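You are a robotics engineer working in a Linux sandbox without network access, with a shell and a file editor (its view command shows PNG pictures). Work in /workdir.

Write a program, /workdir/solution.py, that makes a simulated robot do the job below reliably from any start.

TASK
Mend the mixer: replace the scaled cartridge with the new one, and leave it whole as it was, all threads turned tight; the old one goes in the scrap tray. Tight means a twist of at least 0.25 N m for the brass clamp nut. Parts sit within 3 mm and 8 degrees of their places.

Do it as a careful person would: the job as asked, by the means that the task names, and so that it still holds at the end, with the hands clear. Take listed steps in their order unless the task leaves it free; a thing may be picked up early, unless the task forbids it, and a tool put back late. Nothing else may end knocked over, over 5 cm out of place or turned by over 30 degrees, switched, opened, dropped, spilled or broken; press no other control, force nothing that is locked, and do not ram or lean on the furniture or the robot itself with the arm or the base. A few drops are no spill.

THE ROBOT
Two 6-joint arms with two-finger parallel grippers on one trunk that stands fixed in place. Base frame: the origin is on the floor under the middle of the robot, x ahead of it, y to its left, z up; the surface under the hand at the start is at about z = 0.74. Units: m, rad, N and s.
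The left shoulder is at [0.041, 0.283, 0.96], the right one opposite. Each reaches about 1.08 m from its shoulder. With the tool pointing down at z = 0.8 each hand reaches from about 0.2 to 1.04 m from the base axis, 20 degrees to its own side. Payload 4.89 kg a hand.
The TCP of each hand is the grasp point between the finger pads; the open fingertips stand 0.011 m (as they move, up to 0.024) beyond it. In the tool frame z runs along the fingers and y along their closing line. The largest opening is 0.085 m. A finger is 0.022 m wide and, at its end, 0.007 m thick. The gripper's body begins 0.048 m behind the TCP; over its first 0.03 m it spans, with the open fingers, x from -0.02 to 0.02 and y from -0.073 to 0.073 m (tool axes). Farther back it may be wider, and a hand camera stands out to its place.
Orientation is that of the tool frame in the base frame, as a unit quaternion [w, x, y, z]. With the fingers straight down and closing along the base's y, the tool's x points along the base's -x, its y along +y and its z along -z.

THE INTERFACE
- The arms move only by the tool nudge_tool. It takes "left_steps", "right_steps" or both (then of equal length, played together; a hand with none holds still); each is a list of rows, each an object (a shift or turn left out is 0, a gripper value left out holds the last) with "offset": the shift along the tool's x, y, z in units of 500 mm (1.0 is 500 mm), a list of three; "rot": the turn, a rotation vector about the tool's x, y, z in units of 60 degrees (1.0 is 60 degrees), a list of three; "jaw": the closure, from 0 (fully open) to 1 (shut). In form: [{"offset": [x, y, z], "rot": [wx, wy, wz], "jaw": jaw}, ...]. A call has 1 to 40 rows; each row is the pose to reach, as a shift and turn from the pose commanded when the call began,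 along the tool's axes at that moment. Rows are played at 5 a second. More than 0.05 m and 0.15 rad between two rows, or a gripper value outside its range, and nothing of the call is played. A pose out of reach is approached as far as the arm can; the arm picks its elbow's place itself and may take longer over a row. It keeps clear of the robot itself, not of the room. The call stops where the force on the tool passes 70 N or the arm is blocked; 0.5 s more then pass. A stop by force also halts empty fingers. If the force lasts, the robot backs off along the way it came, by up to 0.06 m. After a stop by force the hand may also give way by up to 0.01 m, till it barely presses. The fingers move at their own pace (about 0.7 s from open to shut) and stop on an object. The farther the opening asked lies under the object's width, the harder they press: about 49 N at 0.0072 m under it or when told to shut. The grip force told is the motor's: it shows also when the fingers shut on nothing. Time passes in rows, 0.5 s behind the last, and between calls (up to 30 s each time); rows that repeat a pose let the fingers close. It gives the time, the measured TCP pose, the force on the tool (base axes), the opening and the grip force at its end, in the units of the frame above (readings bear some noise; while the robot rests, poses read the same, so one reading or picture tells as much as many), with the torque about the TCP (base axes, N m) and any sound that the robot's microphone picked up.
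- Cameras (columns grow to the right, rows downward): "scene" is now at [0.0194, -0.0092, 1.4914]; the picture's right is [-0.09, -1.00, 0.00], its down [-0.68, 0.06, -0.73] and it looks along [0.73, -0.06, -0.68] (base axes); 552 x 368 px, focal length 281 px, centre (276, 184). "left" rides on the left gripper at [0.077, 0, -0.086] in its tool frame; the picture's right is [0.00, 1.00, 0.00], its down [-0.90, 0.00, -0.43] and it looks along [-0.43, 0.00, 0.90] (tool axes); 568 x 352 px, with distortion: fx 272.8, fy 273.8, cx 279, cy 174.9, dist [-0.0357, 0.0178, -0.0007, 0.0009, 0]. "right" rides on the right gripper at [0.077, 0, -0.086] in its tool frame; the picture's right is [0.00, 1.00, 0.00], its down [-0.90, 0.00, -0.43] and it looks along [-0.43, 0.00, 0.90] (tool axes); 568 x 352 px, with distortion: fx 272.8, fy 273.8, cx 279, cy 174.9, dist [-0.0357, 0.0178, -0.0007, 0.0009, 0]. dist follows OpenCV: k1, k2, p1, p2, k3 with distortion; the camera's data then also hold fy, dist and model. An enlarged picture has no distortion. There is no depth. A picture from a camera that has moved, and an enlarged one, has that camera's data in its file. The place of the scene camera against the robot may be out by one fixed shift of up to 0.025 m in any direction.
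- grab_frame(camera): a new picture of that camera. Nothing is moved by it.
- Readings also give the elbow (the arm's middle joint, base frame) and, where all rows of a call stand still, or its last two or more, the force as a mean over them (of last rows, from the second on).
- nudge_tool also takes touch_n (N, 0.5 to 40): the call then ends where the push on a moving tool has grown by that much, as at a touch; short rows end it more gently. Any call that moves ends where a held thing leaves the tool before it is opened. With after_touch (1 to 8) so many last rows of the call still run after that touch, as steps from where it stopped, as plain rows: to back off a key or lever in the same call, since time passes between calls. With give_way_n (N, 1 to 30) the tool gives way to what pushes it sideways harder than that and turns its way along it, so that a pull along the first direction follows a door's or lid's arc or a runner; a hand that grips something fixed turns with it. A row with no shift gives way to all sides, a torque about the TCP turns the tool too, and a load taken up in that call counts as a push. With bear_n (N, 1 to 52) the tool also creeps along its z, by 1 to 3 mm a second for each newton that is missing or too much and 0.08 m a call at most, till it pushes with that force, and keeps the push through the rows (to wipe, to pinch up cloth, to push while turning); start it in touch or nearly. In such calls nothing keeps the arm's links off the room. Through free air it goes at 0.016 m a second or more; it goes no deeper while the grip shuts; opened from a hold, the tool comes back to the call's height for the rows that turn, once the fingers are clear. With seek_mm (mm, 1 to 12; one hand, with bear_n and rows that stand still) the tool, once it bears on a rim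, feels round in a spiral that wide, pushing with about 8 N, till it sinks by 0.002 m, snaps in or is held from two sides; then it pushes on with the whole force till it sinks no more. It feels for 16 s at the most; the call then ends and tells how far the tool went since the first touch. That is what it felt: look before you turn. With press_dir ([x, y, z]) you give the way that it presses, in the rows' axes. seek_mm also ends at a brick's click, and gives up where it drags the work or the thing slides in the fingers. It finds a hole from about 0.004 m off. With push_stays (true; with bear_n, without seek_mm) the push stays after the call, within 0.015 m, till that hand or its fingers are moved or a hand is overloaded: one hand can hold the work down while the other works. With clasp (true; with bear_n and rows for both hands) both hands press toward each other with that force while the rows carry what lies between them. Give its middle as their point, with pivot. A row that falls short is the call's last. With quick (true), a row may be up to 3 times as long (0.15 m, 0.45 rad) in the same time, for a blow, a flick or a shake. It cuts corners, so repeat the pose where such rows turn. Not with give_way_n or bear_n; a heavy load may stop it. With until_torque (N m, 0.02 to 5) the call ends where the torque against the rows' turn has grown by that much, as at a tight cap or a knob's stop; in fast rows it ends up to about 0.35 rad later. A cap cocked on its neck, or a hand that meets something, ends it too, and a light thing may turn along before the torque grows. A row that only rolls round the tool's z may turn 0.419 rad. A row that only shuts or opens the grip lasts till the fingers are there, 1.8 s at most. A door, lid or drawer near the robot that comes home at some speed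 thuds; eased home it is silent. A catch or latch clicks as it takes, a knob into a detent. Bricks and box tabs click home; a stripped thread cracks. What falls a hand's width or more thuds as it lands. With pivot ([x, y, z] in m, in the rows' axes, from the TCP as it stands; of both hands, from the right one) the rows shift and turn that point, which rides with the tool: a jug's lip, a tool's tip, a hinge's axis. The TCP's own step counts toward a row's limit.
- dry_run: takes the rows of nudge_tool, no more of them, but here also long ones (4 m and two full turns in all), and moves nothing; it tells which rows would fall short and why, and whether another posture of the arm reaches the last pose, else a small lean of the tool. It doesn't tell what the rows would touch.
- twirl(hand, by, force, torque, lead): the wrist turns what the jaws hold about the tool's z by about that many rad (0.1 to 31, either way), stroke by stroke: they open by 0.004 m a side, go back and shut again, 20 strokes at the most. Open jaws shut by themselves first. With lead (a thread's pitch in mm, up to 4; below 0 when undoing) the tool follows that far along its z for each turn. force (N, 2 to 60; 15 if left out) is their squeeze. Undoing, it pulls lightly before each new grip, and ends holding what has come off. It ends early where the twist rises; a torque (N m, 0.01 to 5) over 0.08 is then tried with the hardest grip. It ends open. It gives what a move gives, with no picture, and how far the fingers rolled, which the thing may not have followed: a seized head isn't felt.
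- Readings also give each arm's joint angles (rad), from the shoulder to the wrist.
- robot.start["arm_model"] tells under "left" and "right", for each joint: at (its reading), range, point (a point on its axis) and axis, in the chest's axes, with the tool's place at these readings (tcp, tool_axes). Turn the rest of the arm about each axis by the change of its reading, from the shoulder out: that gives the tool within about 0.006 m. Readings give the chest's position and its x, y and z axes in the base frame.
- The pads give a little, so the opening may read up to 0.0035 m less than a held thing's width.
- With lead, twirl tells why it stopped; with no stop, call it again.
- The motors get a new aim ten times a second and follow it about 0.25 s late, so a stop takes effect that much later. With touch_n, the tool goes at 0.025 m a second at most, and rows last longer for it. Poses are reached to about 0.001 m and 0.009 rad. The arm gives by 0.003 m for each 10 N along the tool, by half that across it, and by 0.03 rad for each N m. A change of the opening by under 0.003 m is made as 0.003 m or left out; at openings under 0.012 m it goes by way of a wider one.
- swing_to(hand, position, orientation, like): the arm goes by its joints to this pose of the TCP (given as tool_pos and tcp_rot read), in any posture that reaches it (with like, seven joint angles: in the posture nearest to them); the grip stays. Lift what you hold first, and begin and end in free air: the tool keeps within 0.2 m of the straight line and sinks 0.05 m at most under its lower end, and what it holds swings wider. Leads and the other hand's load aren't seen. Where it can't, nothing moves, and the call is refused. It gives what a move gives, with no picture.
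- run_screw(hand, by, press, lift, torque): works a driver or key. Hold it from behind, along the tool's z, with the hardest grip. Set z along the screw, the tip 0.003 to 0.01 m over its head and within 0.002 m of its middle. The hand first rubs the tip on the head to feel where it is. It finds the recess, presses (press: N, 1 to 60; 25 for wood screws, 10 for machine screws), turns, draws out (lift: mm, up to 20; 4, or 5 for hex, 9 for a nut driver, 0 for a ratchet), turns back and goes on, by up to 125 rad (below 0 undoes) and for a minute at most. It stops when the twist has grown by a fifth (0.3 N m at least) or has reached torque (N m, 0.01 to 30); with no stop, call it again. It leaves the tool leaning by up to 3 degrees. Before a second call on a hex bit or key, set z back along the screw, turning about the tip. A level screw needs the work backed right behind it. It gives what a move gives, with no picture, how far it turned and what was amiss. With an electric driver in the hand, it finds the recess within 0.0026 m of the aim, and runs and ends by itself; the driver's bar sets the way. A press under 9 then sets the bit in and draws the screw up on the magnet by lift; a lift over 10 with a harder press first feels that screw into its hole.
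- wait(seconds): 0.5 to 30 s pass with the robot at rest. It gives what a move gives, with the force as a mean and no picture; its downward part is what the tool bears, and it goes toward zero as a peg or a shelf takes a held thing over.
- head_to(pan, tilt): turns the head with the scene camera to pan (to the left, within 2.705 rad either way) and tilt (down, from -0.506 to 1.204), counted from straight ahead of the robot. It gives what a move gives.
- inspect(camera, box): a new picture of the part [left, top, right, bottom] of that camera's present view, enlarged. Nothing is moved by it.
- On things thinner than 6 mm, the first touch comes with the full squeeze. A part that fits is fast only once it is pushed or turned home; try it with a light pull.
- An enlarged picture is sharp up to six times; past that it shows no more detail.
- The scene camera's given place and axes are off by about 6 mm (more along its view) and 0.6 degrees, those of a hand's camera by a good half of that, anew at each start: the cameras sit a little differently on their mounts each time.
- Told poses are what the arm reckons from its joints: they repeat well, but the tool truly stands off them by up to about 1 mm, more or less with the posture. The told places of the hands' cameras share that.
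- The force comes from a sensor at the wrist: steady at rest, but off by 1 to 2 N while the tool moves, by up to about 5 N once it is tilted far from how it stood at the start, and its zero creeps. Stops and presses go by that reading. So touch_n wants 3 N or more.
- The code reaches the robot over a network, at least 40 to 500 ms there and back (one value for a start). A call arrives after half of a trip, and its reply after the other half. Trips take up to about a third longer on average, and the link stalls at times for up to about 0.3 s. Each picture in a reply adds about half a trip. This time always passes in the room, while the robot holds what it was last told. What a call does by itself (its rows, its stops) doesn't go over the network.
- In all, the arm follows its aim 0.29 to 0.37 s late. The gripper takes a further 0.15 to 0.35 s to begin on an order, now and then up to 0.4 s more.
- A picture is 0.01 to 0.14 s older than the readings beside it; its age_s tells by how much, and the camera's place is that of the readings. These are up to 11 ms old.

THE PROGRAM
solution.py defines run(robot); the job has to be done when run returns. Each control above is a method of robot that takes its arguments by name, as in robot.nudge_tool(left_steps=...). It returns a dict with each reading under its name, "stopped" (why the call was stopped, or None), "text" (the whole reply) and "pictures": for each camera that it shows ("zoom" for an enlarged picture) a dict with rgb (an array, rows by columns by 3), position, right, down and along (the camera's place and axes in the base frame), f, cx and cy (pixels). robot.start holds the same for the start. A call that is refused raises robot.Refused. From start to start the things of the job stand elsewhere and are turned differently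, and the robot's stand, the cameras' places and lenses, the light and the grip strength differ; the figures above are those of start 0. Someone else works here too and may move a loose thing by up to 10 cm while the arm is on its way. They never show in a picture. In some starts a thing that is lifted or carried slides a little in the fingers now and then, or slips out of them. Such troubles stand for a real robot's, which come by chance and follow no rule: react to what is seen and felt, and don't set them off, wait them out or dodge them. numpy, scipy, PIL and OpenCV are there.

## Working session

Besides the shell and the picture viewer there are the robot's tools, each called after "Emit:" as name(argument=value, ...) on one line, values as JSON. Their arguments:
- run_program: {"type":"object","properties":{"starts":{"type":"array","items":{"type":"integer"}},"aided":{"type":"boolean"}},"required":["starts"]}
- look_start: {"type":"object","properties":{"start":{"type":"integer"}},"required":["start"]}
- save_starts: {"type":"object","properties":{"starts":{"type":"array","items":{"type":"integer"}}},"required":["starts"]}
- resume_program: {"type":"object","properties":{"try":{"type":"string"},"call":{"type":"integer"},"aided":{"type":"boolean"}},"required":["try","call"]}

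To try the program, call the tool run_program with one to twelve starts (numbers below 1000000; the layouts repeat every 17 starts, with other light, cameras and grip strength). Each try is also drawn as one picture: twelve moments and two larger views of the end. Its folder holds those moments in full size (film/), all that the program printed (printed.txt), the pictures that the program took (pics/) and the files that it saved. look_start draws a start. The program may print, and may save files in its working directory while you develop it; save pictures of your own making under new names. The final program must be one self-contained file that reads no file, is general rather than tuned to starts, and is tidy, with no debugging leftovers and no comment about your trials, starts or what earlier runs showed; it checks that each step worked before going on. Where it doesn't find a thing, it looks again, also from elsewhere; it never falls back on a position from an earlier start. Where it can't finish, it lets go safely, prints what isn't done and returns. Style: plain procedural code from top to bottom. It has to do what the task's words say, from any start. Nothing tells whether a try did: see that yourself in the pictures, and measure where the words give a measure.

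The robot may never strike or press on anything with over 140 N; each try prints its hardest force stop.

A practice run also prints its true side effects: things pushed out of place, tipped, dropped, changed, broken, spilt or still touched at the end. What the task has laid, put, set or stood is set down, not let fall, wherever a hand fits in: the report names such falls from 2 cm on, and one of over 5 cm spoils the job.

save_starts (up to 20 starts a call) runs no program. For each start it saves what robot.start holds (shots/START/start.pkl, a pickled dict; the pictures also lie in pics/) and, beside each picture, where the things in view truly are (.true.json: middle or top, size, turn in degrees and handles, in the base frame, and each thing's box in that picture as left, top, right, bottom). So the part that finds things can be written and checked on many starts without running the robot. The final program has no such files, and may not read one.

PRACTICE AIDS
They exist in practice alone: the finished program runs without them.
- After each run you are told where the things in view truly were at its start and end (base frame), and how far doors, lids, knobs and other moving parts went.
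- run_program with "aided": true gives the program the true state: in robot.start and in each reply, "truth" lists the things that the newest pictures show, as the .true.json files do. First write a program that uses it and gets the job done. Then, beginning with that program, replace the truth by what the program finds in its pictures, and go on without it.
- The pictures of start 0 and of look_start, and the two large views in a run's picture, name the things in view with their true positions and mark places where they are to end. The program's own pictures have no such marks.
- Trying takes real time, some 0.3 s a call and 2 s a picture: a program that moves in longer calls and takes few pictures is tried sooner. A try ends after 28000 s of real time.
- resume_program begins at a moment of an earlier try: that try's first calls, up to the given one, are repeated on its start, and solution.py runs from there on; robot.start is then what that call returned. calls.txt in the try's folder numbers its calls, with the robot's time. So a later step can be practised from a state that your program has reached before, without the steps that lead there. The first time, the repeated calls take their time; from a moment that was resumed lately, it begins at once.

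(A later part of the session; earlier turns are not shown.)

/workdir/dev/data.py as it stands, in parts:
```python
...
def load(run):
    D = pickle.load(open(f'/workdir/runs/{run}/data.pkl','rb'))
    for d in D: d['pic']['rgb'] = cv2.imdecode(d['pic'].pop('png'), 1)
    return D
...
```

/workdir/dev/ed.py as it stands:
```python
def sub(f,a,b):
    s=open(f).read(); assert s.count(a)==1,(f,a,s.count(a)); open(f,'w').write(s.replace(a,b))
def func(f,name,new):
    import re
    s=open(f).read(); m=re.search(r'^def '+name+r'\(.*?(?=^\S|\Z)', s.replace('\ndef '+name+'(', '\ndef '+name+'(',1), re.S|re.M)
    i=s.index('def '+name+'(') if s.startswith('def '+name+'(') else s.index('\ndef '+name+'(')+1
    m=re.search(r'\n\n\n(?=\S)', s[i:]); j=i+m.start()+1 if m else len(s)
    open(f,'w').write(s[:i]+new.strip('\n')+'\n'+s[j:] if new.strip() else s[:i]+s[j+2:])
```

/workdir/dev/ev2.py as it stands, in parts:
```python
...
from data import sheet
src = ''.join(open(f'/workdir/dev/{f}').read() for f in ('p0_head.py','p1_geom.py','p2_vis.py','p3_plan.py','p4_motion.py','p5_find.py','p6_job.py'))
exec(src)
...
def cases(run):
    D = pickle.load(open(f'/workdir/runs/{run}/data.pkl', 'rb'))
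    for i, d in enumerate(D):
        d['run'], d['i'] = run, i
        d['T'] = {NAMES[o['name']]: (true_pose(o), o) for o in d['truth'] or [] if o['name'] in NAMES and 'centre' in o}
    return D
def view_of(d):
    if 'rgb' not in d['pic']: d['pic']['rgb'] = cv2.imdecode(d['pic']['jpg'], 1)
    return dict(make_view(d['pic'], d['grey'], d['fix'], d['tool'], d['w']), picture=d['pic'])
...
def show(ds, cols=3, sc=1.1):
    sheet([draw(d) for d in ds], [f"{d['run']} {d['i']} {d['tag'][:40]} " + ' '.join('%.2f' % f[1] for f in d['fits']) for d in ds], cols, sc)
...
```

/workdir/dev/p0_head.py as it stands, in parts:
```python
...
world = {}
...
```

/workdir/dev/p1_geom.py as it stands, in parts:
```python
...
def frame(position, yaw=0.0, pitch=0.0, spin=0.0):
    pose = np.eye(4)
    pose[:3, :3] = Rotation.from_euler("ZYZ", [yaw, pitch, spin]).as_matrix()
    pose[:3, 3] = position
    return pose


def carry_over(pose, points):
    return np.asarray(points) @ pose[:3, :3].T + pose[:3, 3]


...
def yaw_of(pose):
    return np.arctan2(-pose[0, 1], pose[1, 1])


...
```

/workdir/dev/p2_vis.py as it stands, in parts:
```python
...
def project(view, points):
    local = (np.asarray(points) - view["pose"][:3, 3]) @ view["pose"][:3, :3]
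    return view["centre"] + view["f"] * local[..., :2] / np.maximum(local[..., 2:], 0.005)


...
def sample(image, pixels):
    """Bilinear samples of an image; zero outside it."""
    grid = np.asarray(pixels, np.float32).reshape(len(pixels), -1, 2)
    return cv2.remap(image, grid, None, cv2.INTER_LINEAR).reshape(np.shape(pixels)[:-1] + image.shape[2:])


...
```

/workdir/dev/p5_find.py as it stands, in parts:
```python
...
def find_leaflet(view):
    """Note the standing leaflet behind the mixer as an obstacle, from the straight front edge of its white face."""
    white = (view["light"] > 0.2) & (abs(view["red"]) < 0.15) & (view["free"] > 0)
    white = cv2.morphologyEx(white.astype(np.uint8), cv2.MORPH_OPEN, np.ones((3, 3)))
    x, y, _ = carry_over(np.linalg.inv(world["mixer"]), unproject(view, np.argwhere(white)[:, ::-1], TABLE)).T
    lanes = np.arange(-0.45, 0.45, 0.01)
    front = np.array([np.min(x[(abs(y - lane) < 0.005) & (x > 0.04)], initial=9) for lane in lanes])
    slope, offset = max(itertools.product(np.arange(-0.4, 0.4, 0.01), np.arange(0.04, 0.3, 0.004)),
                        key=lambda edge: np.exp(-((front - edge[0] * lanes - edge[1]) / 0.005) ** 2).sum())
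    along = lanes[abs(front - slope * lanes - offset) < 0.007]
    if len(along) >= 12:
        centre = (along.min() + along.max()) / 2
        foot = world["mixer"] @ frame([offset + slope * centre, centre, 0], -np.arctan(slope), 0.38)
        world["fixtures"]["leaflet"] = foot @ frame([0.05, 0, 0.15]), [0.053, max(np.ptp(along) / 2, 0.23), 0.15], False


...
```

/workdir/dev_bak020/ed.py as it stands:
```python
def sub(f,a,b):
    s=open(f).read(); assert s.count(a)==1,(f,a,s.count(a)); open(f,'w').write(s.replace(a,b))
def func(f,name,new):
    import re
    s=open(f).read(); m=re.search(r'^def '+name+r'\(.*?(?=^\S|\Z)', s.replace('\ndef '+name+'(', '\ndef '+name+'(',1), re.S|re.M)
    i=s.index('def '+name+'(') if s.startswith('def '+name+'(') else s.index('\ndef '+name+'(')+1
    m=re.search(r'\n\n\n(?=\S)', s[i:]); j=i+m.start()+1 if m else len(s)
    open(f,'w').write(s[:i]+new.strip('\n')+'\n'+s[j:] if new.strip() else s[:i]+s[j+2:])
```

```bash
cd /workdir/dev; grep -h CAL ../runs/02[34]*/printed.txt ../runs/020_start6/printed.txt 2>/dev/null| sed 's/.*\] \[0/[0/' | cut -c1-130; python - <<'E'
from ev2 import *
D=cases('024_start57')
print([(d['i'],d['tag'][:14]) for d in D][:14])
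ids=[d for d in D if d['tag'].startswith('survey')][:1]+[d for d in D if 'places_to_try' in d['tag']][:3]
show(ids,2,1.4)
print(ids[1]['world']['fixtures']['leaflet'])
E
```

```text
     CAL [0.002  0.0045 0.0029 0.0028 0.0037 0.0023] [ 0.7001 -0.0401  0.7399] -0.20471296927386948 {'leaflet': array([ 0.9614, -0
[0.8502 0.0085 0.7397] 0.10937636205525716 {'leaflet': array([1.0742, 0.1366, 0.8608])} [0.8369 0.1863 0.744 ]
[0.8503 0.0102 0.7405] -0.035449851765528145 {'leaflet': array([ 1.1437, -0.0006,  0.8608])} [0.8778 0.2245 0.744 ]
     CAL [-0.0015  0.0056  0.011  -0.0002 -0.006  -0.002 ] [ 0.7995 -0.0893  0.7388] 0.13728204957261406 {'leaflet': array([ 1.105
[0.7497 0.0097 0.7397] 0.08547692851966152 {'leaflet': array([0.945 , 0.0231, 0.8608])} [0.6245 0.1953 0.744 ]
     CAL [0.0019 0.0004 0.009  0.0083 0.0021 0.0045] [ 0.7998 -0.0399  0.7409] 0.1968015808966158 {'leaflet': array([ 0.9539, -0.2
     CAL [-0.0016  0.0005  0.0065  0.008  -0.0017  0.0052] [ 0.7498 -0.0901  0.7384] -0.12772548253011956 {'leaflet': array([ 1.07
[0.75   0.0102 0.7411] -0.31474355364483897 {'leaflet': array([0.9631, 0.0212, 0.8608])} [0.7424 0.2648 0.744 ]
     CAL [-0.0001 -0.001  -0.0002  0.0017 -0.0024 -0.0049] [ 0.85   -0.0897  0.7384] -0.14557069255990082 {'leaflet': array([ 1.17
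     CAL [-0.      0.0004 -0.001   0.0054 -0.0004  0.0023] [ 0.7999 -0.04    0.7387] 0.009395190923763586 {'leaflet': array([ 1.06
     CAL [-0.0001  0.0004  0.002   0.009  -0.0015  0.002 ] [ 0.6499 -0.0898  0.7397] 0.12841479556818383 {'leaflet': array([ 0.929
     CAL [ 0.0002  0.0011  0.0041  0.0062 -0.006   0.0027] [ 0.7996 -0.0399  0.7389] 0.014087151602132452 {'leaflet': array([ 1.07
     CAL [ 0.0001 -0.0007 -0.0065  0.0043 -0.0099  0.0038] [ 0.7997 -0.0911  0.7388] -0.061972851609831646 {'leaflet': array([ 1.1
     CAL [-0.0003  0.0023  0.0002  0.0062  0.0076  0.0057] [ 0.7007 -0.0408  0.7396] -0.23349658237063312 {'leaflet': array([ 1.01
[0.7503 0.0093 0.7398] -0.17787156589778777 {'leaflet': array([1.0675, 0.0025, 0.8608])} [0.6412 0.2711 0.744 ]
     CAL [ 0.001   0.0015 -0.0009  0.0017 -0.004   0.0046] [ 0.7501 -0.09    0.7389] -0.19674480490747318 {'leaflet': array([ 0.97
[0.7502 0.0095 0.7398] 0.0010107016921998323 {'leaflet': array([ 1.0154, -0.1151,  0.8608])} [0.6516 0.313  0.744 ]
     CAL [ 0.0023  0.0044  0.0032  0.0045 -0.0049 -0.001 ] [ 0.7    -0.04    0.7396] 0.10776192077665103 {'leaflet': array([ 0.961
[0.8502 0.0096 0.7395] -0.11960121553454349 {'leaflet': array([ 0.988 , -0.1845,  0.8608])} [0.8401 0.1875 0.744 ]
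[0.8501 0.0096 0.7389] 0.08796730004689335 {'leaflet': array([ 1.1274, -0.0043,  0.8608])} [0.8683 0.2184 0.744 ]
     CAL [ 0.0023  0.0023 -0.0026  0.0108 -0.0027 -0.0021] [ 0.7998 -0.0893  0.7392] -0.46436997171344707 {'leaflet': array([ 1.11
[0.7499 0.0097 0.74  ] -0.10600830634804444 {'leaflet': array([0.9455, 0.017 , 0.8608])} [0.6244 0.1906 0.744 ]
     CAL [ 0.0022 -0.0002  0.0001  0.0029  0.0019  0.0003] [ 0.8001 -0.0398  0.7385] -0.162727111031646 {'leaflet': array([ 1.0401
     CAL [ 0.0021  0.0047  0.006   0.0046 -0.0072  0.0059] [ 0.7503 -0.0905  0.7392] -0.20458349166598863 {'leaflet': array([ 1.06
[(0, 'find_mixer<sur'), (1, 'find_mixer<sur'), (2, 'find_mixer<sur'), (3, 'find_mixer<sur'), (4, 'survey'), (5, 'calibrate<cali'), (6, 'calibrate<cali'), (7, 'calibrate<cali'), (8, 'calibrate<cali'), (9, 'calibrate<cali'), (10, 'calibrate<cali'), (11, 'places_to_try<'), (12, 'places_to_try<'), (13, 'places_to_try<')]
(array([[ 0.93,  0.01,  0.37,  0.99],
       [-0.01,  1.  , -0.01, -0.18],
       [-0.37, -0.  ,  0.93,  0.86],
       [ 0.  ,  0.  ,  0.  ,  1.  ]]), [0.053, np.float64(0.26000000000000023), 0.15], False)
```

View /workdir/pics/m.png

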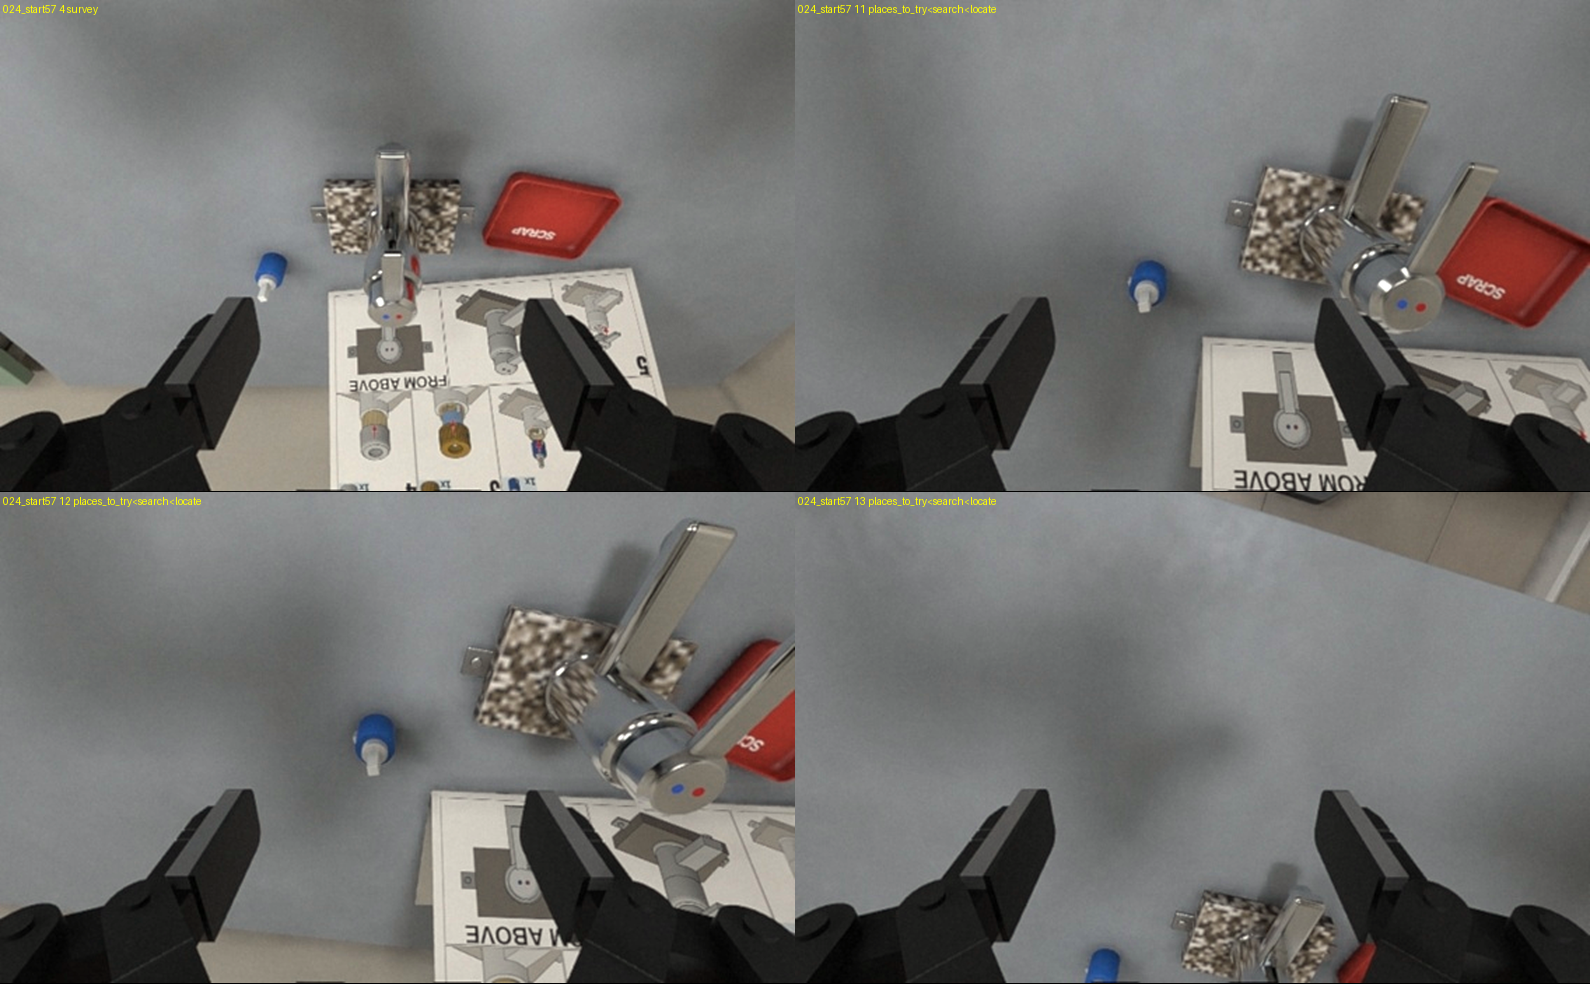

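```bash
cd /workdir/dev; cat > t_leaf.py <<'E'
from ev2 import *
import pickle
if not os.path.exists('leaf.pkl') or len(sys.argv)>1:
    S=[]
    for r in sorted(glob.glob('/workdir/runs/0[2]*/data.pkl')):
        r=r.split('/')[3]; D=cases(r); d=[d for d in D if d['tag']=='survey']
        if d: S.append(d[0])
    pickle.dump(S,open('leaf.pkl','wb'))
S=pickle.load(open('leaf.pkl','rb'))
S.sort(key=lambda d:int(d['run'].split('start')[1])%17)
for d in S:
    v=view_of(d); world.update(d['world']); world['fixtures']={}
    find_leaflet(v); L=world['fixtures'].get('leaflet')
    li=v['light'][v['free']>0]
    if L is None: print(d['run'],'NONE'); continue
    foot=np.linalg.inv(world['mixer'])@L[0]@frame([-0.05,0,-0.15])
    print(int(d['run'].split('start')[1])%17,d['run'],np.round(foot[:2,3],3),round(np.degrees(yaw_of(foot))),round(L[1][1],3),'light pct',np.percentile(li,[20,50,70,90,97]))
E
python t_leaf.py 1
```

```text
0 020_start17 [0.22 0.01] -6 0.23 light pct [-0.14  0.04  0.11  0.23  0.45]
0 022_start34 [0.22 0.01] -6 0.23 light pct [-0.14  0.02  0.09  0.19  0.41]
0 024_start51 [0.22 0.01] -6 0.23 light pct [-0.12  0.03  0.11  0.22  0.42]
1 020_start18 [0.21 0.03] 3 0.23 light pct [-0.07  0.1   0.17  0.22  0.5 ]
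1 021_start18 [0.21 0.03] 3 0.23 light pct [-0.06  0.09  0.17  0.22  0.51]
1 022_start35 [0.21 0.03] 3 0.23 light pct [-0.18 -0.    0.06  0.12  0.38]
1 024_start52 [0.21 0.02] 3 0.23 light pct [-0.16  0.    0.08  0.15  0.4 ]
2 020_start19 [0.21 0.  ] -6 0.23 light pct [-0.14  0.01  0.1   0.25  0.44]
2 021_start19 [0.21 0.01] -6 0.23 light pct [-0.13  0.01  0.1   0.24  0.44]
2 022_start19 [0.21 0.  ] -6 0.23 light pct [-0.13  0.02  0.1   0.25  0.44]
2 022_start36 [0.21 0.01] -6 0.23 light pct [-0.13  0.03  0.13  0.28  0.47]
2 024_start53 [0.21 0.01] -6 0.23 light pct [-0.18 -0.02  0.08  0.19  0.38]
3 020_start20 [ 0.04 -0.18] 0 0.265 light pct [0.02 0.13 0.24 0.41 0.57]
3 022_start37 [0.13 0.06] -9 0.23 light pct [-0.18 -0.01  0.08  0.28  0.41]
3 024_start54 [0.13 0.07] -10 0.23 light pct [-0.18 -0.02  0.07  0.3   0.41]
4 020_start21 [ 0.15 -0.12] 1 0.23 light pct [-0.16  0.01  0.09  0.21  0.42]
4 022_start38 [ 0.16 -0.12] 0 0.23 light pct [-0.22 -0.07  0.01  0.13  0.34]
4 024_start55 [ 0.16 -0.12] -1 0.23 light pct [-0.24 -0.07  0.01  0.15  0.35]
5 020_start22 [0.18 0.04] -13 0.23 light pct [-0.21 -0.06  0.03  0.13  0.36]
5 023_start39 [0.17 0.04] -11 0.23 light pct [-0.14  0.04  0.13  0.24  0.45]
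5 024_start56 [0.17 0.04] -12 0.23 light pct [-0.1   0.05  0.13  0.21  0.43]
6 020_start23 [0.12 0.12] 7 0.23 light pct [-0.16  0.02  0.08  0.2   0.42]
6 021_start23 [0.12 0.12] 7 0.23 light pct [-0.16  0.01  0.08  0.2   0.42]
6 023_start40 [0.13 0.12] 5 0.23 light pct [-0.22 -0.09 -0.01  0.13  0.34]
6 024_start57 [ 0.04 -0.19] -1 0.26 light pct [-0.02  0.11  0.2   0.33  0.57]
7 020_start24 [ 0.19 -0.03] -16 0.23 light pct [-0.29 -0.12 -0.05  0.14  0.26]
7 021_start24 [ 0.19 -0.02] -16 0.23 light pct [-0.28 -0.12 -0.05  0.14  0.26]
7 022_start24 [ 0.19 -0.02] -16 0.23 light pct [-0.29 -0.12 -0.05  0.14  0.26]
7 023_start41 [0.19 0.01] -14 0.23 light pct [-0.18 -0.05  0.02  0.21  0.37]
7 024_start58 [0.18 0.01] -12 0.23 light pct [-0.15 -0.03  0.04  0.24  0.37]
8 020_start25 [0.22 0.  ] -4 0.23 light pct [-0.11  0.06  0.13  0.28  0.48]
8 021_start25 [0.22 0.01] -4 0.23 light pct [-0.11  0.06  0.13  0.29  0.48]
8 023_start42 [0.21 0.01] -5 0.23 light pct [-0.06  0.07  0.13  0.27  0.46]
8 024_start59 [0.22 0.  ] -4 0.23 light pct [-0.19 -0.02  0.04  0.18  0.38]
9 020_start26 [0.1  0.01] 2 0.23 light pct [-0.27 -0.1   0.    0.31  0.39]
9 021_start26 [0.1  0.01] 2 0.23 light pct [-0.27 -0.1   0.    0.31  0.39]
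9 022_start26 [0.1  0.01] 2 0.23 light pct [-0.27 -0.1   0.    0.31  0.39]
9 023_start43 [0.1  0.01] 2 0.23 light pct [-0.21 -0.05  0.06  0.34  0.42]
9 024_start60 [0.1  0.01] 2 0.23 light pct [-0.23 -0.06  0.04  0.34  0.41]
10 020_start27 [ 0.14 -0.1 ] -3 0.23 light pct [-0.17 -0.06  0.06  0.26  0.43]
10 021_start27 [ 0.14 -0.1 ] -3 0.23 light pct [-0.14 -0.02  0.09  0.3   0.46]
10 023_start44 [ 0.04 -0.2 ] -1 0.255 light pct [-0.07  0.08  0.17  0.36  0.52]
10 024_start61 [ 0.14 -0.1 ] -3 0.23 light pct [-0.19 -0.01  0.08  0.29  0.46]
11 021_start28 [ 0.04 -0.19] -1 0.26 light pct [-0.01  0.17  0.23  0.29  0.57]
11 023_start45 [0.22 0.02] 5 0.23 light pct [-0.15  0.01  0.08  0.15  0.42]
11 024_start62 [0.22 0.03] 5 0.23 light pct [-0.11  0.    0.08  0.17  0.43]
12 021_start29 [0.1  0.01] 1 0.23 light pct [-0.08  0.07  0.16  0.44  0.53]
12 023_start46 [0.1  0.01] 1 0.23 light pct [-0.22 -0.04  0.06  0.35  0.43]
13 021_start30 [ 0.23 -0.02] 2 0.23 light pct [-0.09  0.06  0.11  0.18  0.45]
13 022_start30 [ 0.22 -0.01] 2 0.23 light pct [-0.16 -0.02  0.03  0.1   0.37]
13 023_start47 [ 0.23 -0.02] 3 0.23 light pct [-0.12  0.02  0.08  0.18  0.43]
14 021_start31 [ 0.17 -0.1 ] 15 0.23 light pct [-0.09  0.04  0.11  0.33  0.49]
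14 023_start48 [ 0.17 -0.1 ] 15 0.23 light pct [-0.17  0.03  0.08  0.26  0.43]
15 020_start15 [0.17 0.01] -4 0.23 light pct [-0.19  0.05  0.12  0.33  0.47]
15 021_start15 [0.17 0.01] -4 0.23 light pct [-0.19  0.05  0.12  0.33  0.47]
15 022_start15 [0.17 0.01] -4 0.23 light pct [-0.19  0.05  0.12  0.33  0.47]
15 022_start32 [0.17 0.01] -4 0.23 light pct [-0.09  0.07  0.15  0.34  0.48]
15 023_start49 [0.18 0.01] -4 0.23 light pct [-0.08  0.06  0.14  0.31  0.47]
16 022_start33 [ 0.18 -0.01] 15 0.23 light pct [-0.14  0.02  0.09  0.28  0.45]
16 023_start50 [ 0.18 -0.01] 15 0.23 light pct [-0.21 -0.02  0.03  0.24  0.4 ]
```

```bash
cd /workdir/dev; python - <<'E'
from ed import *
sub('p5_find.py', '''    white = (view["light"] > 0.2) & (abs(view["red"]) < 0.15) & (view["free"] > 0)
''', '''    table, paper = np.percentile(view["light"][view["free"] > 0], [50, 97])
    white = (view["light"] > 0.35 * table + 0.65 * paper) & (abs(view["red"]) < 0.15) & (view["free"] > 0)
''')
E
sed -i "s/,'light pct',np.percentile(li,\[20,50,70,90,97\]))/,np.round([np.median(v[k][:150]) for k in ('red','blue')],2),end=' | ' if d['i']>=0 and S.index(d)%2==0 else '\\\\n')/; s/S.index(d)/[x['run'] for x in S].index(d['run'])/" t_leaf.py; python t_leaf.py | cut -c1-150; python - <<'E'
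import sys; sys.path.insert(0,'/workdir/dev')
from ev2 import *
out=[]
for r in sorted(glob.glob('/workdir/runs/02[234]*/data.pkl')):
    r=r.split('/')[3]; d=[d for d in cases(r) if d['tag'].startswith('locate_tray')]
    if d: v=view_of(d[0]); out.append([np.median(v[k][v['free']>0]) for k in ('red','blue','light')])
print(np.min(out,0),np.max(out,0))
E
```

```text
0 020_start17 [0.22 0.01] -7 0.23 [-0.  0.] | 0 022_start34 [ 0.22 -0.01] -7 0.23 [-0.01  0.01]
0 024_start51 [0.22 0.01] -8 0.23 [ 0. -0.] | 1 020_start18 [0.21 0.02] 3 0.23 [ 0.   -0.01]
1 021_start18 [0.21 0.02] 3 0.23 [ 0.   -0.01] | 1 022_start35 [0.21 0.03] 3 0.23 [ 0.   -0.01]
1 024_start52 [0.21 0.02] 3 0.23 [ 0.01 -0.02] | 2 020_start19 [0.21 0.01] -7 0.23 [ 0. -0.]
2 021_start19 [0.22 0.01] -8 0.23 [ 0. -0.] | 2 022_start19 [0.22 0.01] -9 0.23 [-0. -0.]
2 022_start36 [0.21 0.01] -8 0.23 [ 0.01 -0.02] | 2 024_start53 [0.21 0.01] -7 0.23 [-0.   -0.01]
3 020_start20 [0.13 0.02] -12 0.23 [-0.   -0.01] | 3 022_start37 [0.14 0.07] -11 0.23 [ 0.   -0.01]
3 024_start54 [0.13 0.02] -11 0.23 [ 0.01 -0.01] | 4 020_start21 [ 0.15 -0.17] 1 0.23 [ 0. -0.]
4 022_start38 [ 0.16 -0.12] 0 0.23 [ 0.   -0.01] | 4 024_start55 [ 0.16 -0.12] -1 0.23 [ 0.01 -0.01]
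5 020_start22 [0.18 0.04] -14 0.23 [ 0.   -0.01] | 5 023_start39 [0.17 0.04] -14 0.23 [ 0.01 -0.01]
5 024_start56 [0.18 0.04] -14 0.23 [ 0.01 -0.02] | 6 020_start23 [0.13 0.12] 5 0.23 [-0.02  0.03]
6 021_start23 [0.13 0.12] 6 0.23 [-0.02  0.02] | 6 023_start40 [0.13 0.12] 6 0.23 [-0.01  0.02]
6 024_start57 [0.13 0.12] 6 0.23 [-0.01  0.01] | 7 020_start24 [ 0.18 -0.01] -14 0.23 [-0.   -0.01]
7 021_start24 [ 0.18 -0.01] -15 0.23 [-0.   -0.01] | 7 022_start24 [ 0.18 -0.01] -15 0.23 [-0.   -0.01]
7 023_start41 [0.19 0.  ] -15 0.23 [-0.    0.01] | 7 024_start58 [ 0.18 -0.01] -15 0.23 [-0.    0.01]
8 020_start25 [0.22 0.01] -6 0.23 [ 0.   -0.02] | 8 021_start25 [0.22 0.01] -5 0.23 [ 0.   -0.02]
8 023_start42 [0.22 0.01] -5 0.23 [ 0.   -0.01] | 8 024_start59 [ 0.22 -0.01] -5 0.23 [-0.    0.01]
9 020_start26 [0.1  0.01] 2 0.23 [-0. -0.] | 9 021_start26 [0.1 0. ] 3 0.23 [-0. -0.]
9 022_start26 [0.1 0. ] 3 0.23 [-0. -0.] | 9 023_start43 [0.1  0.01] 1 0.23 [ 0.   -0.02]
9 024_start60 [0.1  0.01] 1 0.23 [ 0.01 -0.01] | 10 020_start27 [ 0.14 -0.1 ] -3 0.23 [ 0.02 -0.03]
10 021_start27 [ 0.15 -0.03] -6 0.23 [ 0.02 -0.03] | 10 023_start44 [ 0.15 -0.07] -5 0.23 [-0.   -0.01]
10 024_start61 [ 0.14 -0.1 ] -3 0.23 [-0.01 -0.  ] | 11 021_start28 [0.23 0.03] 3 0.23 [ 0.01 -0.01]
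11 023_start45 [0.23 0.03] 2 0.23 [-0. -0.] | 11 024_start62 [0.22 0.02] 4 0.23 [ 0.02 -0.02]
12 021_start29 [0.11 0.01] -2 0.23 [ 0.01 -0.03] | 12 023_start46 [0.11 0.01] 0 0.23 [ 0.   -0.02]
13 021_start30 [ 0.23 -0.01] 0 0.23 [-0.01  0.03] | 13 022_start30 [0.23 0.  ] -1 0.23 [-0.01  0.03]
13 023_start47 [ 0.23 -0.02] 2 0.23 [ 0.01 -0.02] | 14 021_start31 [ 0.16 -0.04] 12 0.23 [-0.   -0.01]
14 023_start48 [ 0.17 -0.04] 15 0.23 [ 0.01 -0.  ] | 15 020_start15 [0.18 0.  ] -6 0.23 [ 0.   -0.01]
15 021_start15 [0.18 0.  ] -6 0.23 [ 0.   -0.01] | 15 022_start15 [0.18 0.01] -4 0.23 [ 0.   -0.01]
15 022_start32 [0.18 0.01] -5 0.23 [ 0.   -0.02] | 15 023_start49 [ 0.18 -0.01] -6 0.23 [-0.   -0.01]
16 022_start33 [0.18 0.  ] 12 0.23 [-0.  0.] | 16 023_start50 [ 0.18 -0.01] 12 0.23 [ 0.   -0.01]
[-0.02 -0.07 -0.21] [0.02 0.02 0.05]
```

```bash
cd /workdir/dev; python - <<'E'
from ed import *
func('p5_find.py','find_leaflet','''
def find_leaflet(view):
    """Note the standing leaflet behind the mixer as an obstacle, from the step to white along its foot."""
    lanes = np.arange(-0.45, 0.45, 0.01)
    edges = np.array(list(itertools.product(np.arange(-0.4, 0.4, 0.01), np.arange(0.06, 0.3, 0.003))))
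    x, y = np.broadcast_arrays(edges[:, :1] * lanes + edges[:, 1:], lanes)
    before, behind = (project(view, carry_over(world["mixer"], np.dstack([x + step, y, 0 * x])))
                      for step in (-0.006, 0.006))
    grey = view["free"] * (abs(view["red"]) < 0.15) * (abs(view["blue"]) < 0.3)
    steps = (sample(view["light"], behind) - sample(view["light"], before) > 0.2) & \\
        (sample(grey, before) * sample(grey, behind) > 0.9)
    steps = cv2.morphologyEx(steps.astype(np.uint8), cv2.MORPH_OPEN, np.ones((1, 3))) > 0
    best = steps.sum(1).argmax()
    (slope, offset), along = edges[best], lanes[steps[best]]
    if len(along) >= 12:
        centre, seen = (along.min() + along.max()) / 2, np.ptp(along) / 2
        foot = world["mixer"] @ frame([offset + slope * centre, centre, 0], -np.arctan(slope), 0.38)
        world["fixtures"]["leaflet"] = foot @ frame([0.05, 0, 0.15]), [0.053, max(seen, 0.43 - seen), 0.15], False
''')
E
sed -i "s/,np.round(\[np.median(v\[k\]\[:150\]) for k in ('red','blue')\],2)//; s/%2==0/%3<2/" t_leaf.py; python t_leaf.py | cut -c1-150
```

```text
0 020_start17 [0.21 0.  ] -5 0.25 | 0 022_start34 [0.21 0.01] -5 0.255 | 0 024_start51 [0.21 0.01] -6 0.25
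1 020_start18 [0.2  0.03] 5 0.275 | 1 021_start18 [0.2  0.03] 5 0.275 | 1 022_start35 [0.21 0.03] 5 0.275
1 024_start52 [0.2  0.03] 5 0.275 | 2 020_start19 [0.2 0. ] -6 0.25 | 2 021_start19 [0.2  0.01] -6 0.255
2 022_start19 [0.2 0. ] -5 0.25 | 2 022_start36 [0.2  0.01] -5 0.255 | 2 024_start53 [0.2  0.01] -5 0.255
3 020_start20 [0.12 0.02] -9 0.27 | 3 022_start37 [0.13 0.07] -9 0.225 | 3 024_start54 [0.12 0.01] -9 0.275
4 020_start21 [ 0.15 -0.12] 1 0.225 | 4 022_start38 [ 0.15 -0.12] 1 0.215 | 4 024_start55 [ 0.15 -0.12] 1 0.215
5 020_start22 [0.17 0.04] -10 0.285 | 5 023_start39 [0.16 0.04] -10 0.285 | 5 024_start56 [0.16 0.03] -10 0.29
6 020_start23 [0.12 0.12] 7 0.22 | 6 021_start23 [0.12 0.12] 8 0.225 | 6 023_start40 [0.12 0.11] 7 0.23
6 024_start57 [0.12 0.11] 8 0.23 | 7 020_start24 [0.17 0.01] -12 0.255 | 7 021_start24 [0.17 0.01] -12 0.255
7 022_start24 [0.17 0.01] -10 0.255 | 7 023_start41 [0.17 0.01] -11 0.255 | 7 024_start58 [0.17 0.01] -10 0.255
8 020_start25 [0.21 0.  ] -2 0.25 | 8 021_start25 [0.21 0.  ] -2 0.25 | 8 023_start42 [0.21 0.  ] -4 0.25
8 024_start59 [0.21 0.01] -2 0.255 | 9 020_start26 [0.09 0.  ] 3 0.22 | 9 021_start26 [0.09 0.  ] 3 0.22
9 022_start26 [0.09 0.  ] 3 0.22 | 9 023_start43 [0.09 0.  ] 3 0.22 | 9 024_start60 [0.09 0.  ] 3 0.22
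10 020_start27 [ 0.14 -0.1 ] -3 0.22 | 10 021_start27 [ 0.14 -0.1 ] -2 0.22 | 10 023_start44 [ 0.14 -0.1 ] -2 0.215
10 024_start61 [ 0.14 -0.1 ] -2 0.225 | 11 021_start28 [0.22 0.02] 6 0.27 | 11 023_start45 [0.22 0.02] 7 0.27
11 024_start62 [0.22 0.02] 6 0.27 | 12 021_start29 [0.1  0.01] 2 0.215 | 12 023_start46 [0.1  0.01] 1 0.22
13 021_start30 [ 0.22 -0.01] 3 0.265 | 13 022_start30 [ 0.22 -0.01] 3 0.265 | 13 023_start47 [ 0.22 -0.01] 5 0.265
14 021_start31 [ 0.15 -0.04] 15 0.285 | 14 023_start48 [ 0.15 -0.04] 17 0.29 | 15 020_start15 [0.17 0.01] -3 0.255
15 021_start15 [0.17 0.01] -3 0.255 | 15 022_start15 [0.17 0.01] -3 0.255 | 15 022_start32 [0.17 0.01] -3 0.255
15 023_start49 [0.17 0.  ] -2 0.26 | 16 022_start33 [ 0.17 -0.01] 16 0.255 | 16 023_start50 [ 0.17 -0.01] 16 0.255
```

```bash
cd /workdir && ls dev && cat dev/mk.sh && wc -l dev/p*.py && cat dev/p0_head.py dev/p1_geom.py
```

```text
brief.sh
cal0.py
calx.pkl
cfg.py
data.py
dbg.py
e1.py
e10.py
e11.py
e12.py
e2.py
e3.py
e4.py
e5.py
e6.py
e7.py
e8.py
e9.py
ed.py
ev.py
ev2.py
inj.py
leaf.pkl
lib0.py
mk.sh
mont.py
nat.py
p0_head.py
p1_geom.py
p2_vis.py
p3_plan.py
p4_motion.py
p5_find.py
p6_job.py
sum.sh
t1.py
t_acc.py
t_cal.py
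t_cand.py
t_dots.py
t_hand.py
t_leaf.py
t_on.py
t_plan.py
t_sc.py
t_sc2.py
t_st.py
t_st2.py
t_st3.py
t_st4.py
tune.py
#!/bin/bash
cd /workdir/dev; cat p0_head.py p1_geom.py p2_vis.py p3_plan.py p4_motion.py p5_find.py p6_job.py "$@" > /workdir/solution.py; python -m py_compile /workdir/solution.py && wc -l /workdir/solution.py
   62 dev/p0_head.py
  101 dev/p1_geom.py
  148 dev/p2_vis.py
  124 dev/p3_plan.py
  173 dev/p4_motion.py
  351 dev/p5_find.py
  502 dev/p6_job.py
 1461 total
"""Replace the scaled cartridge of a mixer tap.

The right hand strips the mixer (lever, dome, nut) and builds it up again; the left hand
carries the old cartridge to the scrap tray.  Things are found by fitting their outlines
to the pictures of the hand cameras.  Poses are 4 x 4 matrices in the base frame.  A part's
frame has its origin in the middle of its underside, z up its axis, and its key or handle
toward -x.
"""
import itertools
import re

import cv2
import numpy as np
from scipy.optimize import least_squares
from scipy.spatial.transform import Rotation

TABLE = 0.74
UP = np.array([0.0, 0.0, 1.0])
SHOULDER = {"left": np.array([0.06, 0.42, 0.96]), "right": np.array([0.06, -0.42, 0.96])}
LEVER, DOME, NUT, NEW, OLD = "lever", "dome cover", "clamp nut", "new cartridge", "old cartridge"

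# Shapes in mm: a turned profile (radius, height) and bars (x0, x1, half width, z0, z1, rise at x0).
CARTRIDGE = ([(0, 0), (17.1, 0), (17.1, 35), (11, 35), (11, 42), (0, 42)],
             [(-4.4, 4.4, 4.4, 42, 65.5, 0), (-20.8, -17, 3.5, 3.5, 14.8, 0)])
SHAPES = {
    LEVER: ([(0, 0), (23, 0), (23, 22.9), (17.7, 28.3), (0, 28.3)], [(-88, -20, 8, 17, 25.3, 10.3)]),
    DOME: ([(26.6, 0), (28.6, 0), (28.6, 35.8), (24.7, 42), (13.4, 42), (13.4, 39.3), (26.6, 35)], []),
    NUT: ([(22.2, 0), (24.4, 0), (24.4, 32), (12.3, 32), (12.3, 28), (22.2, 28)], []),
    NEW: CARTRIDGE,
    OLD: CARTRIDGE,
}
DOTS = np.array([[0, 0.006, 0.0282], [0, -0.006, 0.0282]])

# Width between the fingers, height of the grip over the underside, and height of the underside on the mixer.
WIDTH = {LEVER: 0.046, DOME: 0.058, NUT: 0.051, NEW: 0.035, OLD: 0.035}
GRIP = {LEVER: 0.0235, DOME: 0.027, NUT: 0.024, NEW: 0.044, OLD: 0.045}
SEAT = {LEVER: 0.123, DOME: 0.080, NUT: 0.085, NEW: 0.078, OLD: 0.078}
# Height at which a part's underside begins to meet the mixer, and how far above its seat it may stop when it goes on well.
ENTRY = {LEVER: 0.144, DOME: 0.118, NUT: 0.114, NEW: 0.094}
PLAY = {LEVER: 0.008, DOME: 0.008, NUT: 0.013, NEW: 0.0145}
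# Shifts and turns with which a part is offered to its seat, one after the other.
DITHER = [(0, 0, 0), (0, 0, 0), (0.001, 0, 0.04), (-0.001, 0, -0.04), (0, 0.001, -0.04), (0, -0.001, 0.04)]
HOVER = 0.182       # height of the hand over the mixer's foot where a held part clears the stem
PITCH = 0.002       # of the nut's thread
STROKE = 4.2        # turn of the wrist for each grip on the nut
TIGHT = 0.5         # twist for the nut, N m
OPEN = 0.085        # widest opening of the fingers
EMPTY = 0.004       # opening below which they hold nothing
SEEN = 0.36         # least score of an outline that counts as seen
FAIR = 0.41         # least score for a part that is searched for
CLEAR = 0.5         # score that leaves no doubt

world = {}


class Setback(Exception):
    """A step went wrong in a way that another attempt may mend."""


class GiveUp(Exception):
    """The job can't be finished."""


# ---------------------------------------------------------------- geometry

def wrap(angle):
    return (angle + np.pi) % (2 * np.pi) - np.pi


def direction(yaw):
    return np.array([np.cos(yaw), np.sin(yaw), 0.0])


def frame(position, yaw=0.0, pitch=0.0, spin=0.0):
    pose = np.eye(4)
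    pose[:3, :3] = Rotation.from_euler("ZYZ", [yaw, pitch, spin]).as_matrix()
    pose[:3, 3] = position
    return pose


def carry_over(pose, points):
    return np.asarray(points) @ pose[:3, :3].T + pose[:3, 3]


def shifted(pose, offset):
    return frame(offset) @ pose


def twisted(pose, point, twist):
    """The pose shifted by twist[:3] and turned by the rotation vector twist[3:] about a point."""
    motion = np.eye(4)
    motion[:3, :3] = Rotation.from_rotvec(twist[3:]).as_matrix()
    motion[:3, 3] = point - motion[:3, :3] @ point + twist[:3]
    return motion @ pose


def yaw_of(pose):
    return np.arctan2(-pose[0, 1], pose[1, 1])


def lean_of(pose):
    return np.arccos(np.clip(pose[2, 2], -1, 1))


def apart(a, b):
    return np.hypot(a[0] - b[0], a[1] - b[1])


# ---------------------------------------------------------------- part models

def build_model(profile, bars):
    """Edge points with tangents, straight walls and a solid cross-section of a part."""
    profile, bars = np.array(profile) / 1000, np.array(bars).reshape(-1, 6) / 1000
    points, tangents = [], []
    for radius, z in profile[profile[:, 0] > 0]:
        a = np.linspace(0, 2 * np.pi, int(radius * 2500), endpoint=False)
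        points.append(np.c_[radius * np.cos(a), radius * np.sin(a), z + 0 * a])
        tangents.append(np.c_[-np.sin(a), np.cos(a), 0 * a])
    for x0, x1, half, z0, z1, rise in bars:
        corners = np.array([[x, y, z + rise * (x == x0)] for x in (x0, x1) for y in (-half, half) for z in (z0, z1)])
        for i, j in [(i, i | bit) for i in range(8) for bit in (1, 2, 4) if not i & bit]:
            edge = corners[j] - corners[i]
            count = max(2, int(np.linalg.norm(edge) ** 0.5 * 55))
            points.append(corners[i] + np.outer((np.arange(count) + 0.5) / count, edge))
            tangents.append(np.tile(edge / np.linalg.norm(edge), (count, 1)))
    section = np.zeros((500, 500), np.uint8)
    both_sides = np.r_[profile, profile * [-1, 1]].reshape(2, -1, 2)
    for side in both_sides:
        cv2.fillPoly(section, [np.round(side * 5000 + [250, 20]).astype(np.int32)], 1)
    radius = profile[:, 0].max()
    wall = profile[profile[:, 0] == radius, 1]
    return dict(points=np.vstack(points), tangents=np.vstack(tangents), bars=bars, radius=radius,
                wall=np.arange(wall.min() + 0.001, wall.max(), 0.0025), height=profile[:, 1].max(),
                section=cv2.erode(section, np.ones((5, 5), np.uint8)) > 0)


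MODELS = {name: build_model(*shape) for name, shape in SHAPES.items()}


def middle(name, pose):
    return carry_over(pose, UP * MODELS[name]["wall"].mean())


def outline(name, pose, eye):
    """The edge points of a part that are seen from the eye, and their tangents."""
    model = MODELS[name]
    eye = carry_over(np.linalg.inv(pose), eye)
    points, tangents = model["points"], model["tangents"]
    if np.hypot(*eye[:2]) > model["radius"]:
        spread = np.arccos(model["radius"] / np.hypot(*eye[:2]))
        for angle in np.arctan2(eye[1], eye[0]) + np.array([spread, -spread]):
            points = np.r_[points, direction(angle) * model["radius"] + np.outer(model["wall"], UP)]
            tangents = np.r_[tangents, np.tile(UP, (len(model["wall"]), 1))]
    rays = (eye - points) / np.linalg.norm(eye - points, axis=1, keepdims=True)
    x, y, z = (points[:, None] + rays[:, None] * np.geomspace(0.001, 0.07, 36)[:, None]).T
    hidden = model["section"][np.clip(z * 5000 + 20.5, 0, 499).astype(int),
                              np.clip(np.hypot(x, y) * 5000 + 250.5, 0, 499).astype(int)]
    for x0, x1, half, z0, z1, rise in model["bars"]:
        level = z - rise * (x1 - x) / (x1 - x0)
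        hidden |= np.minimum.reduce([x - x0, x1 - x, half - abs(y), level - z0, z1 - level]) > 0.0002
    seen = ~hidden.any(0)
    return carry_over(pose, points[seen]), tangents[seen] @ pose[:3, :3].T
```

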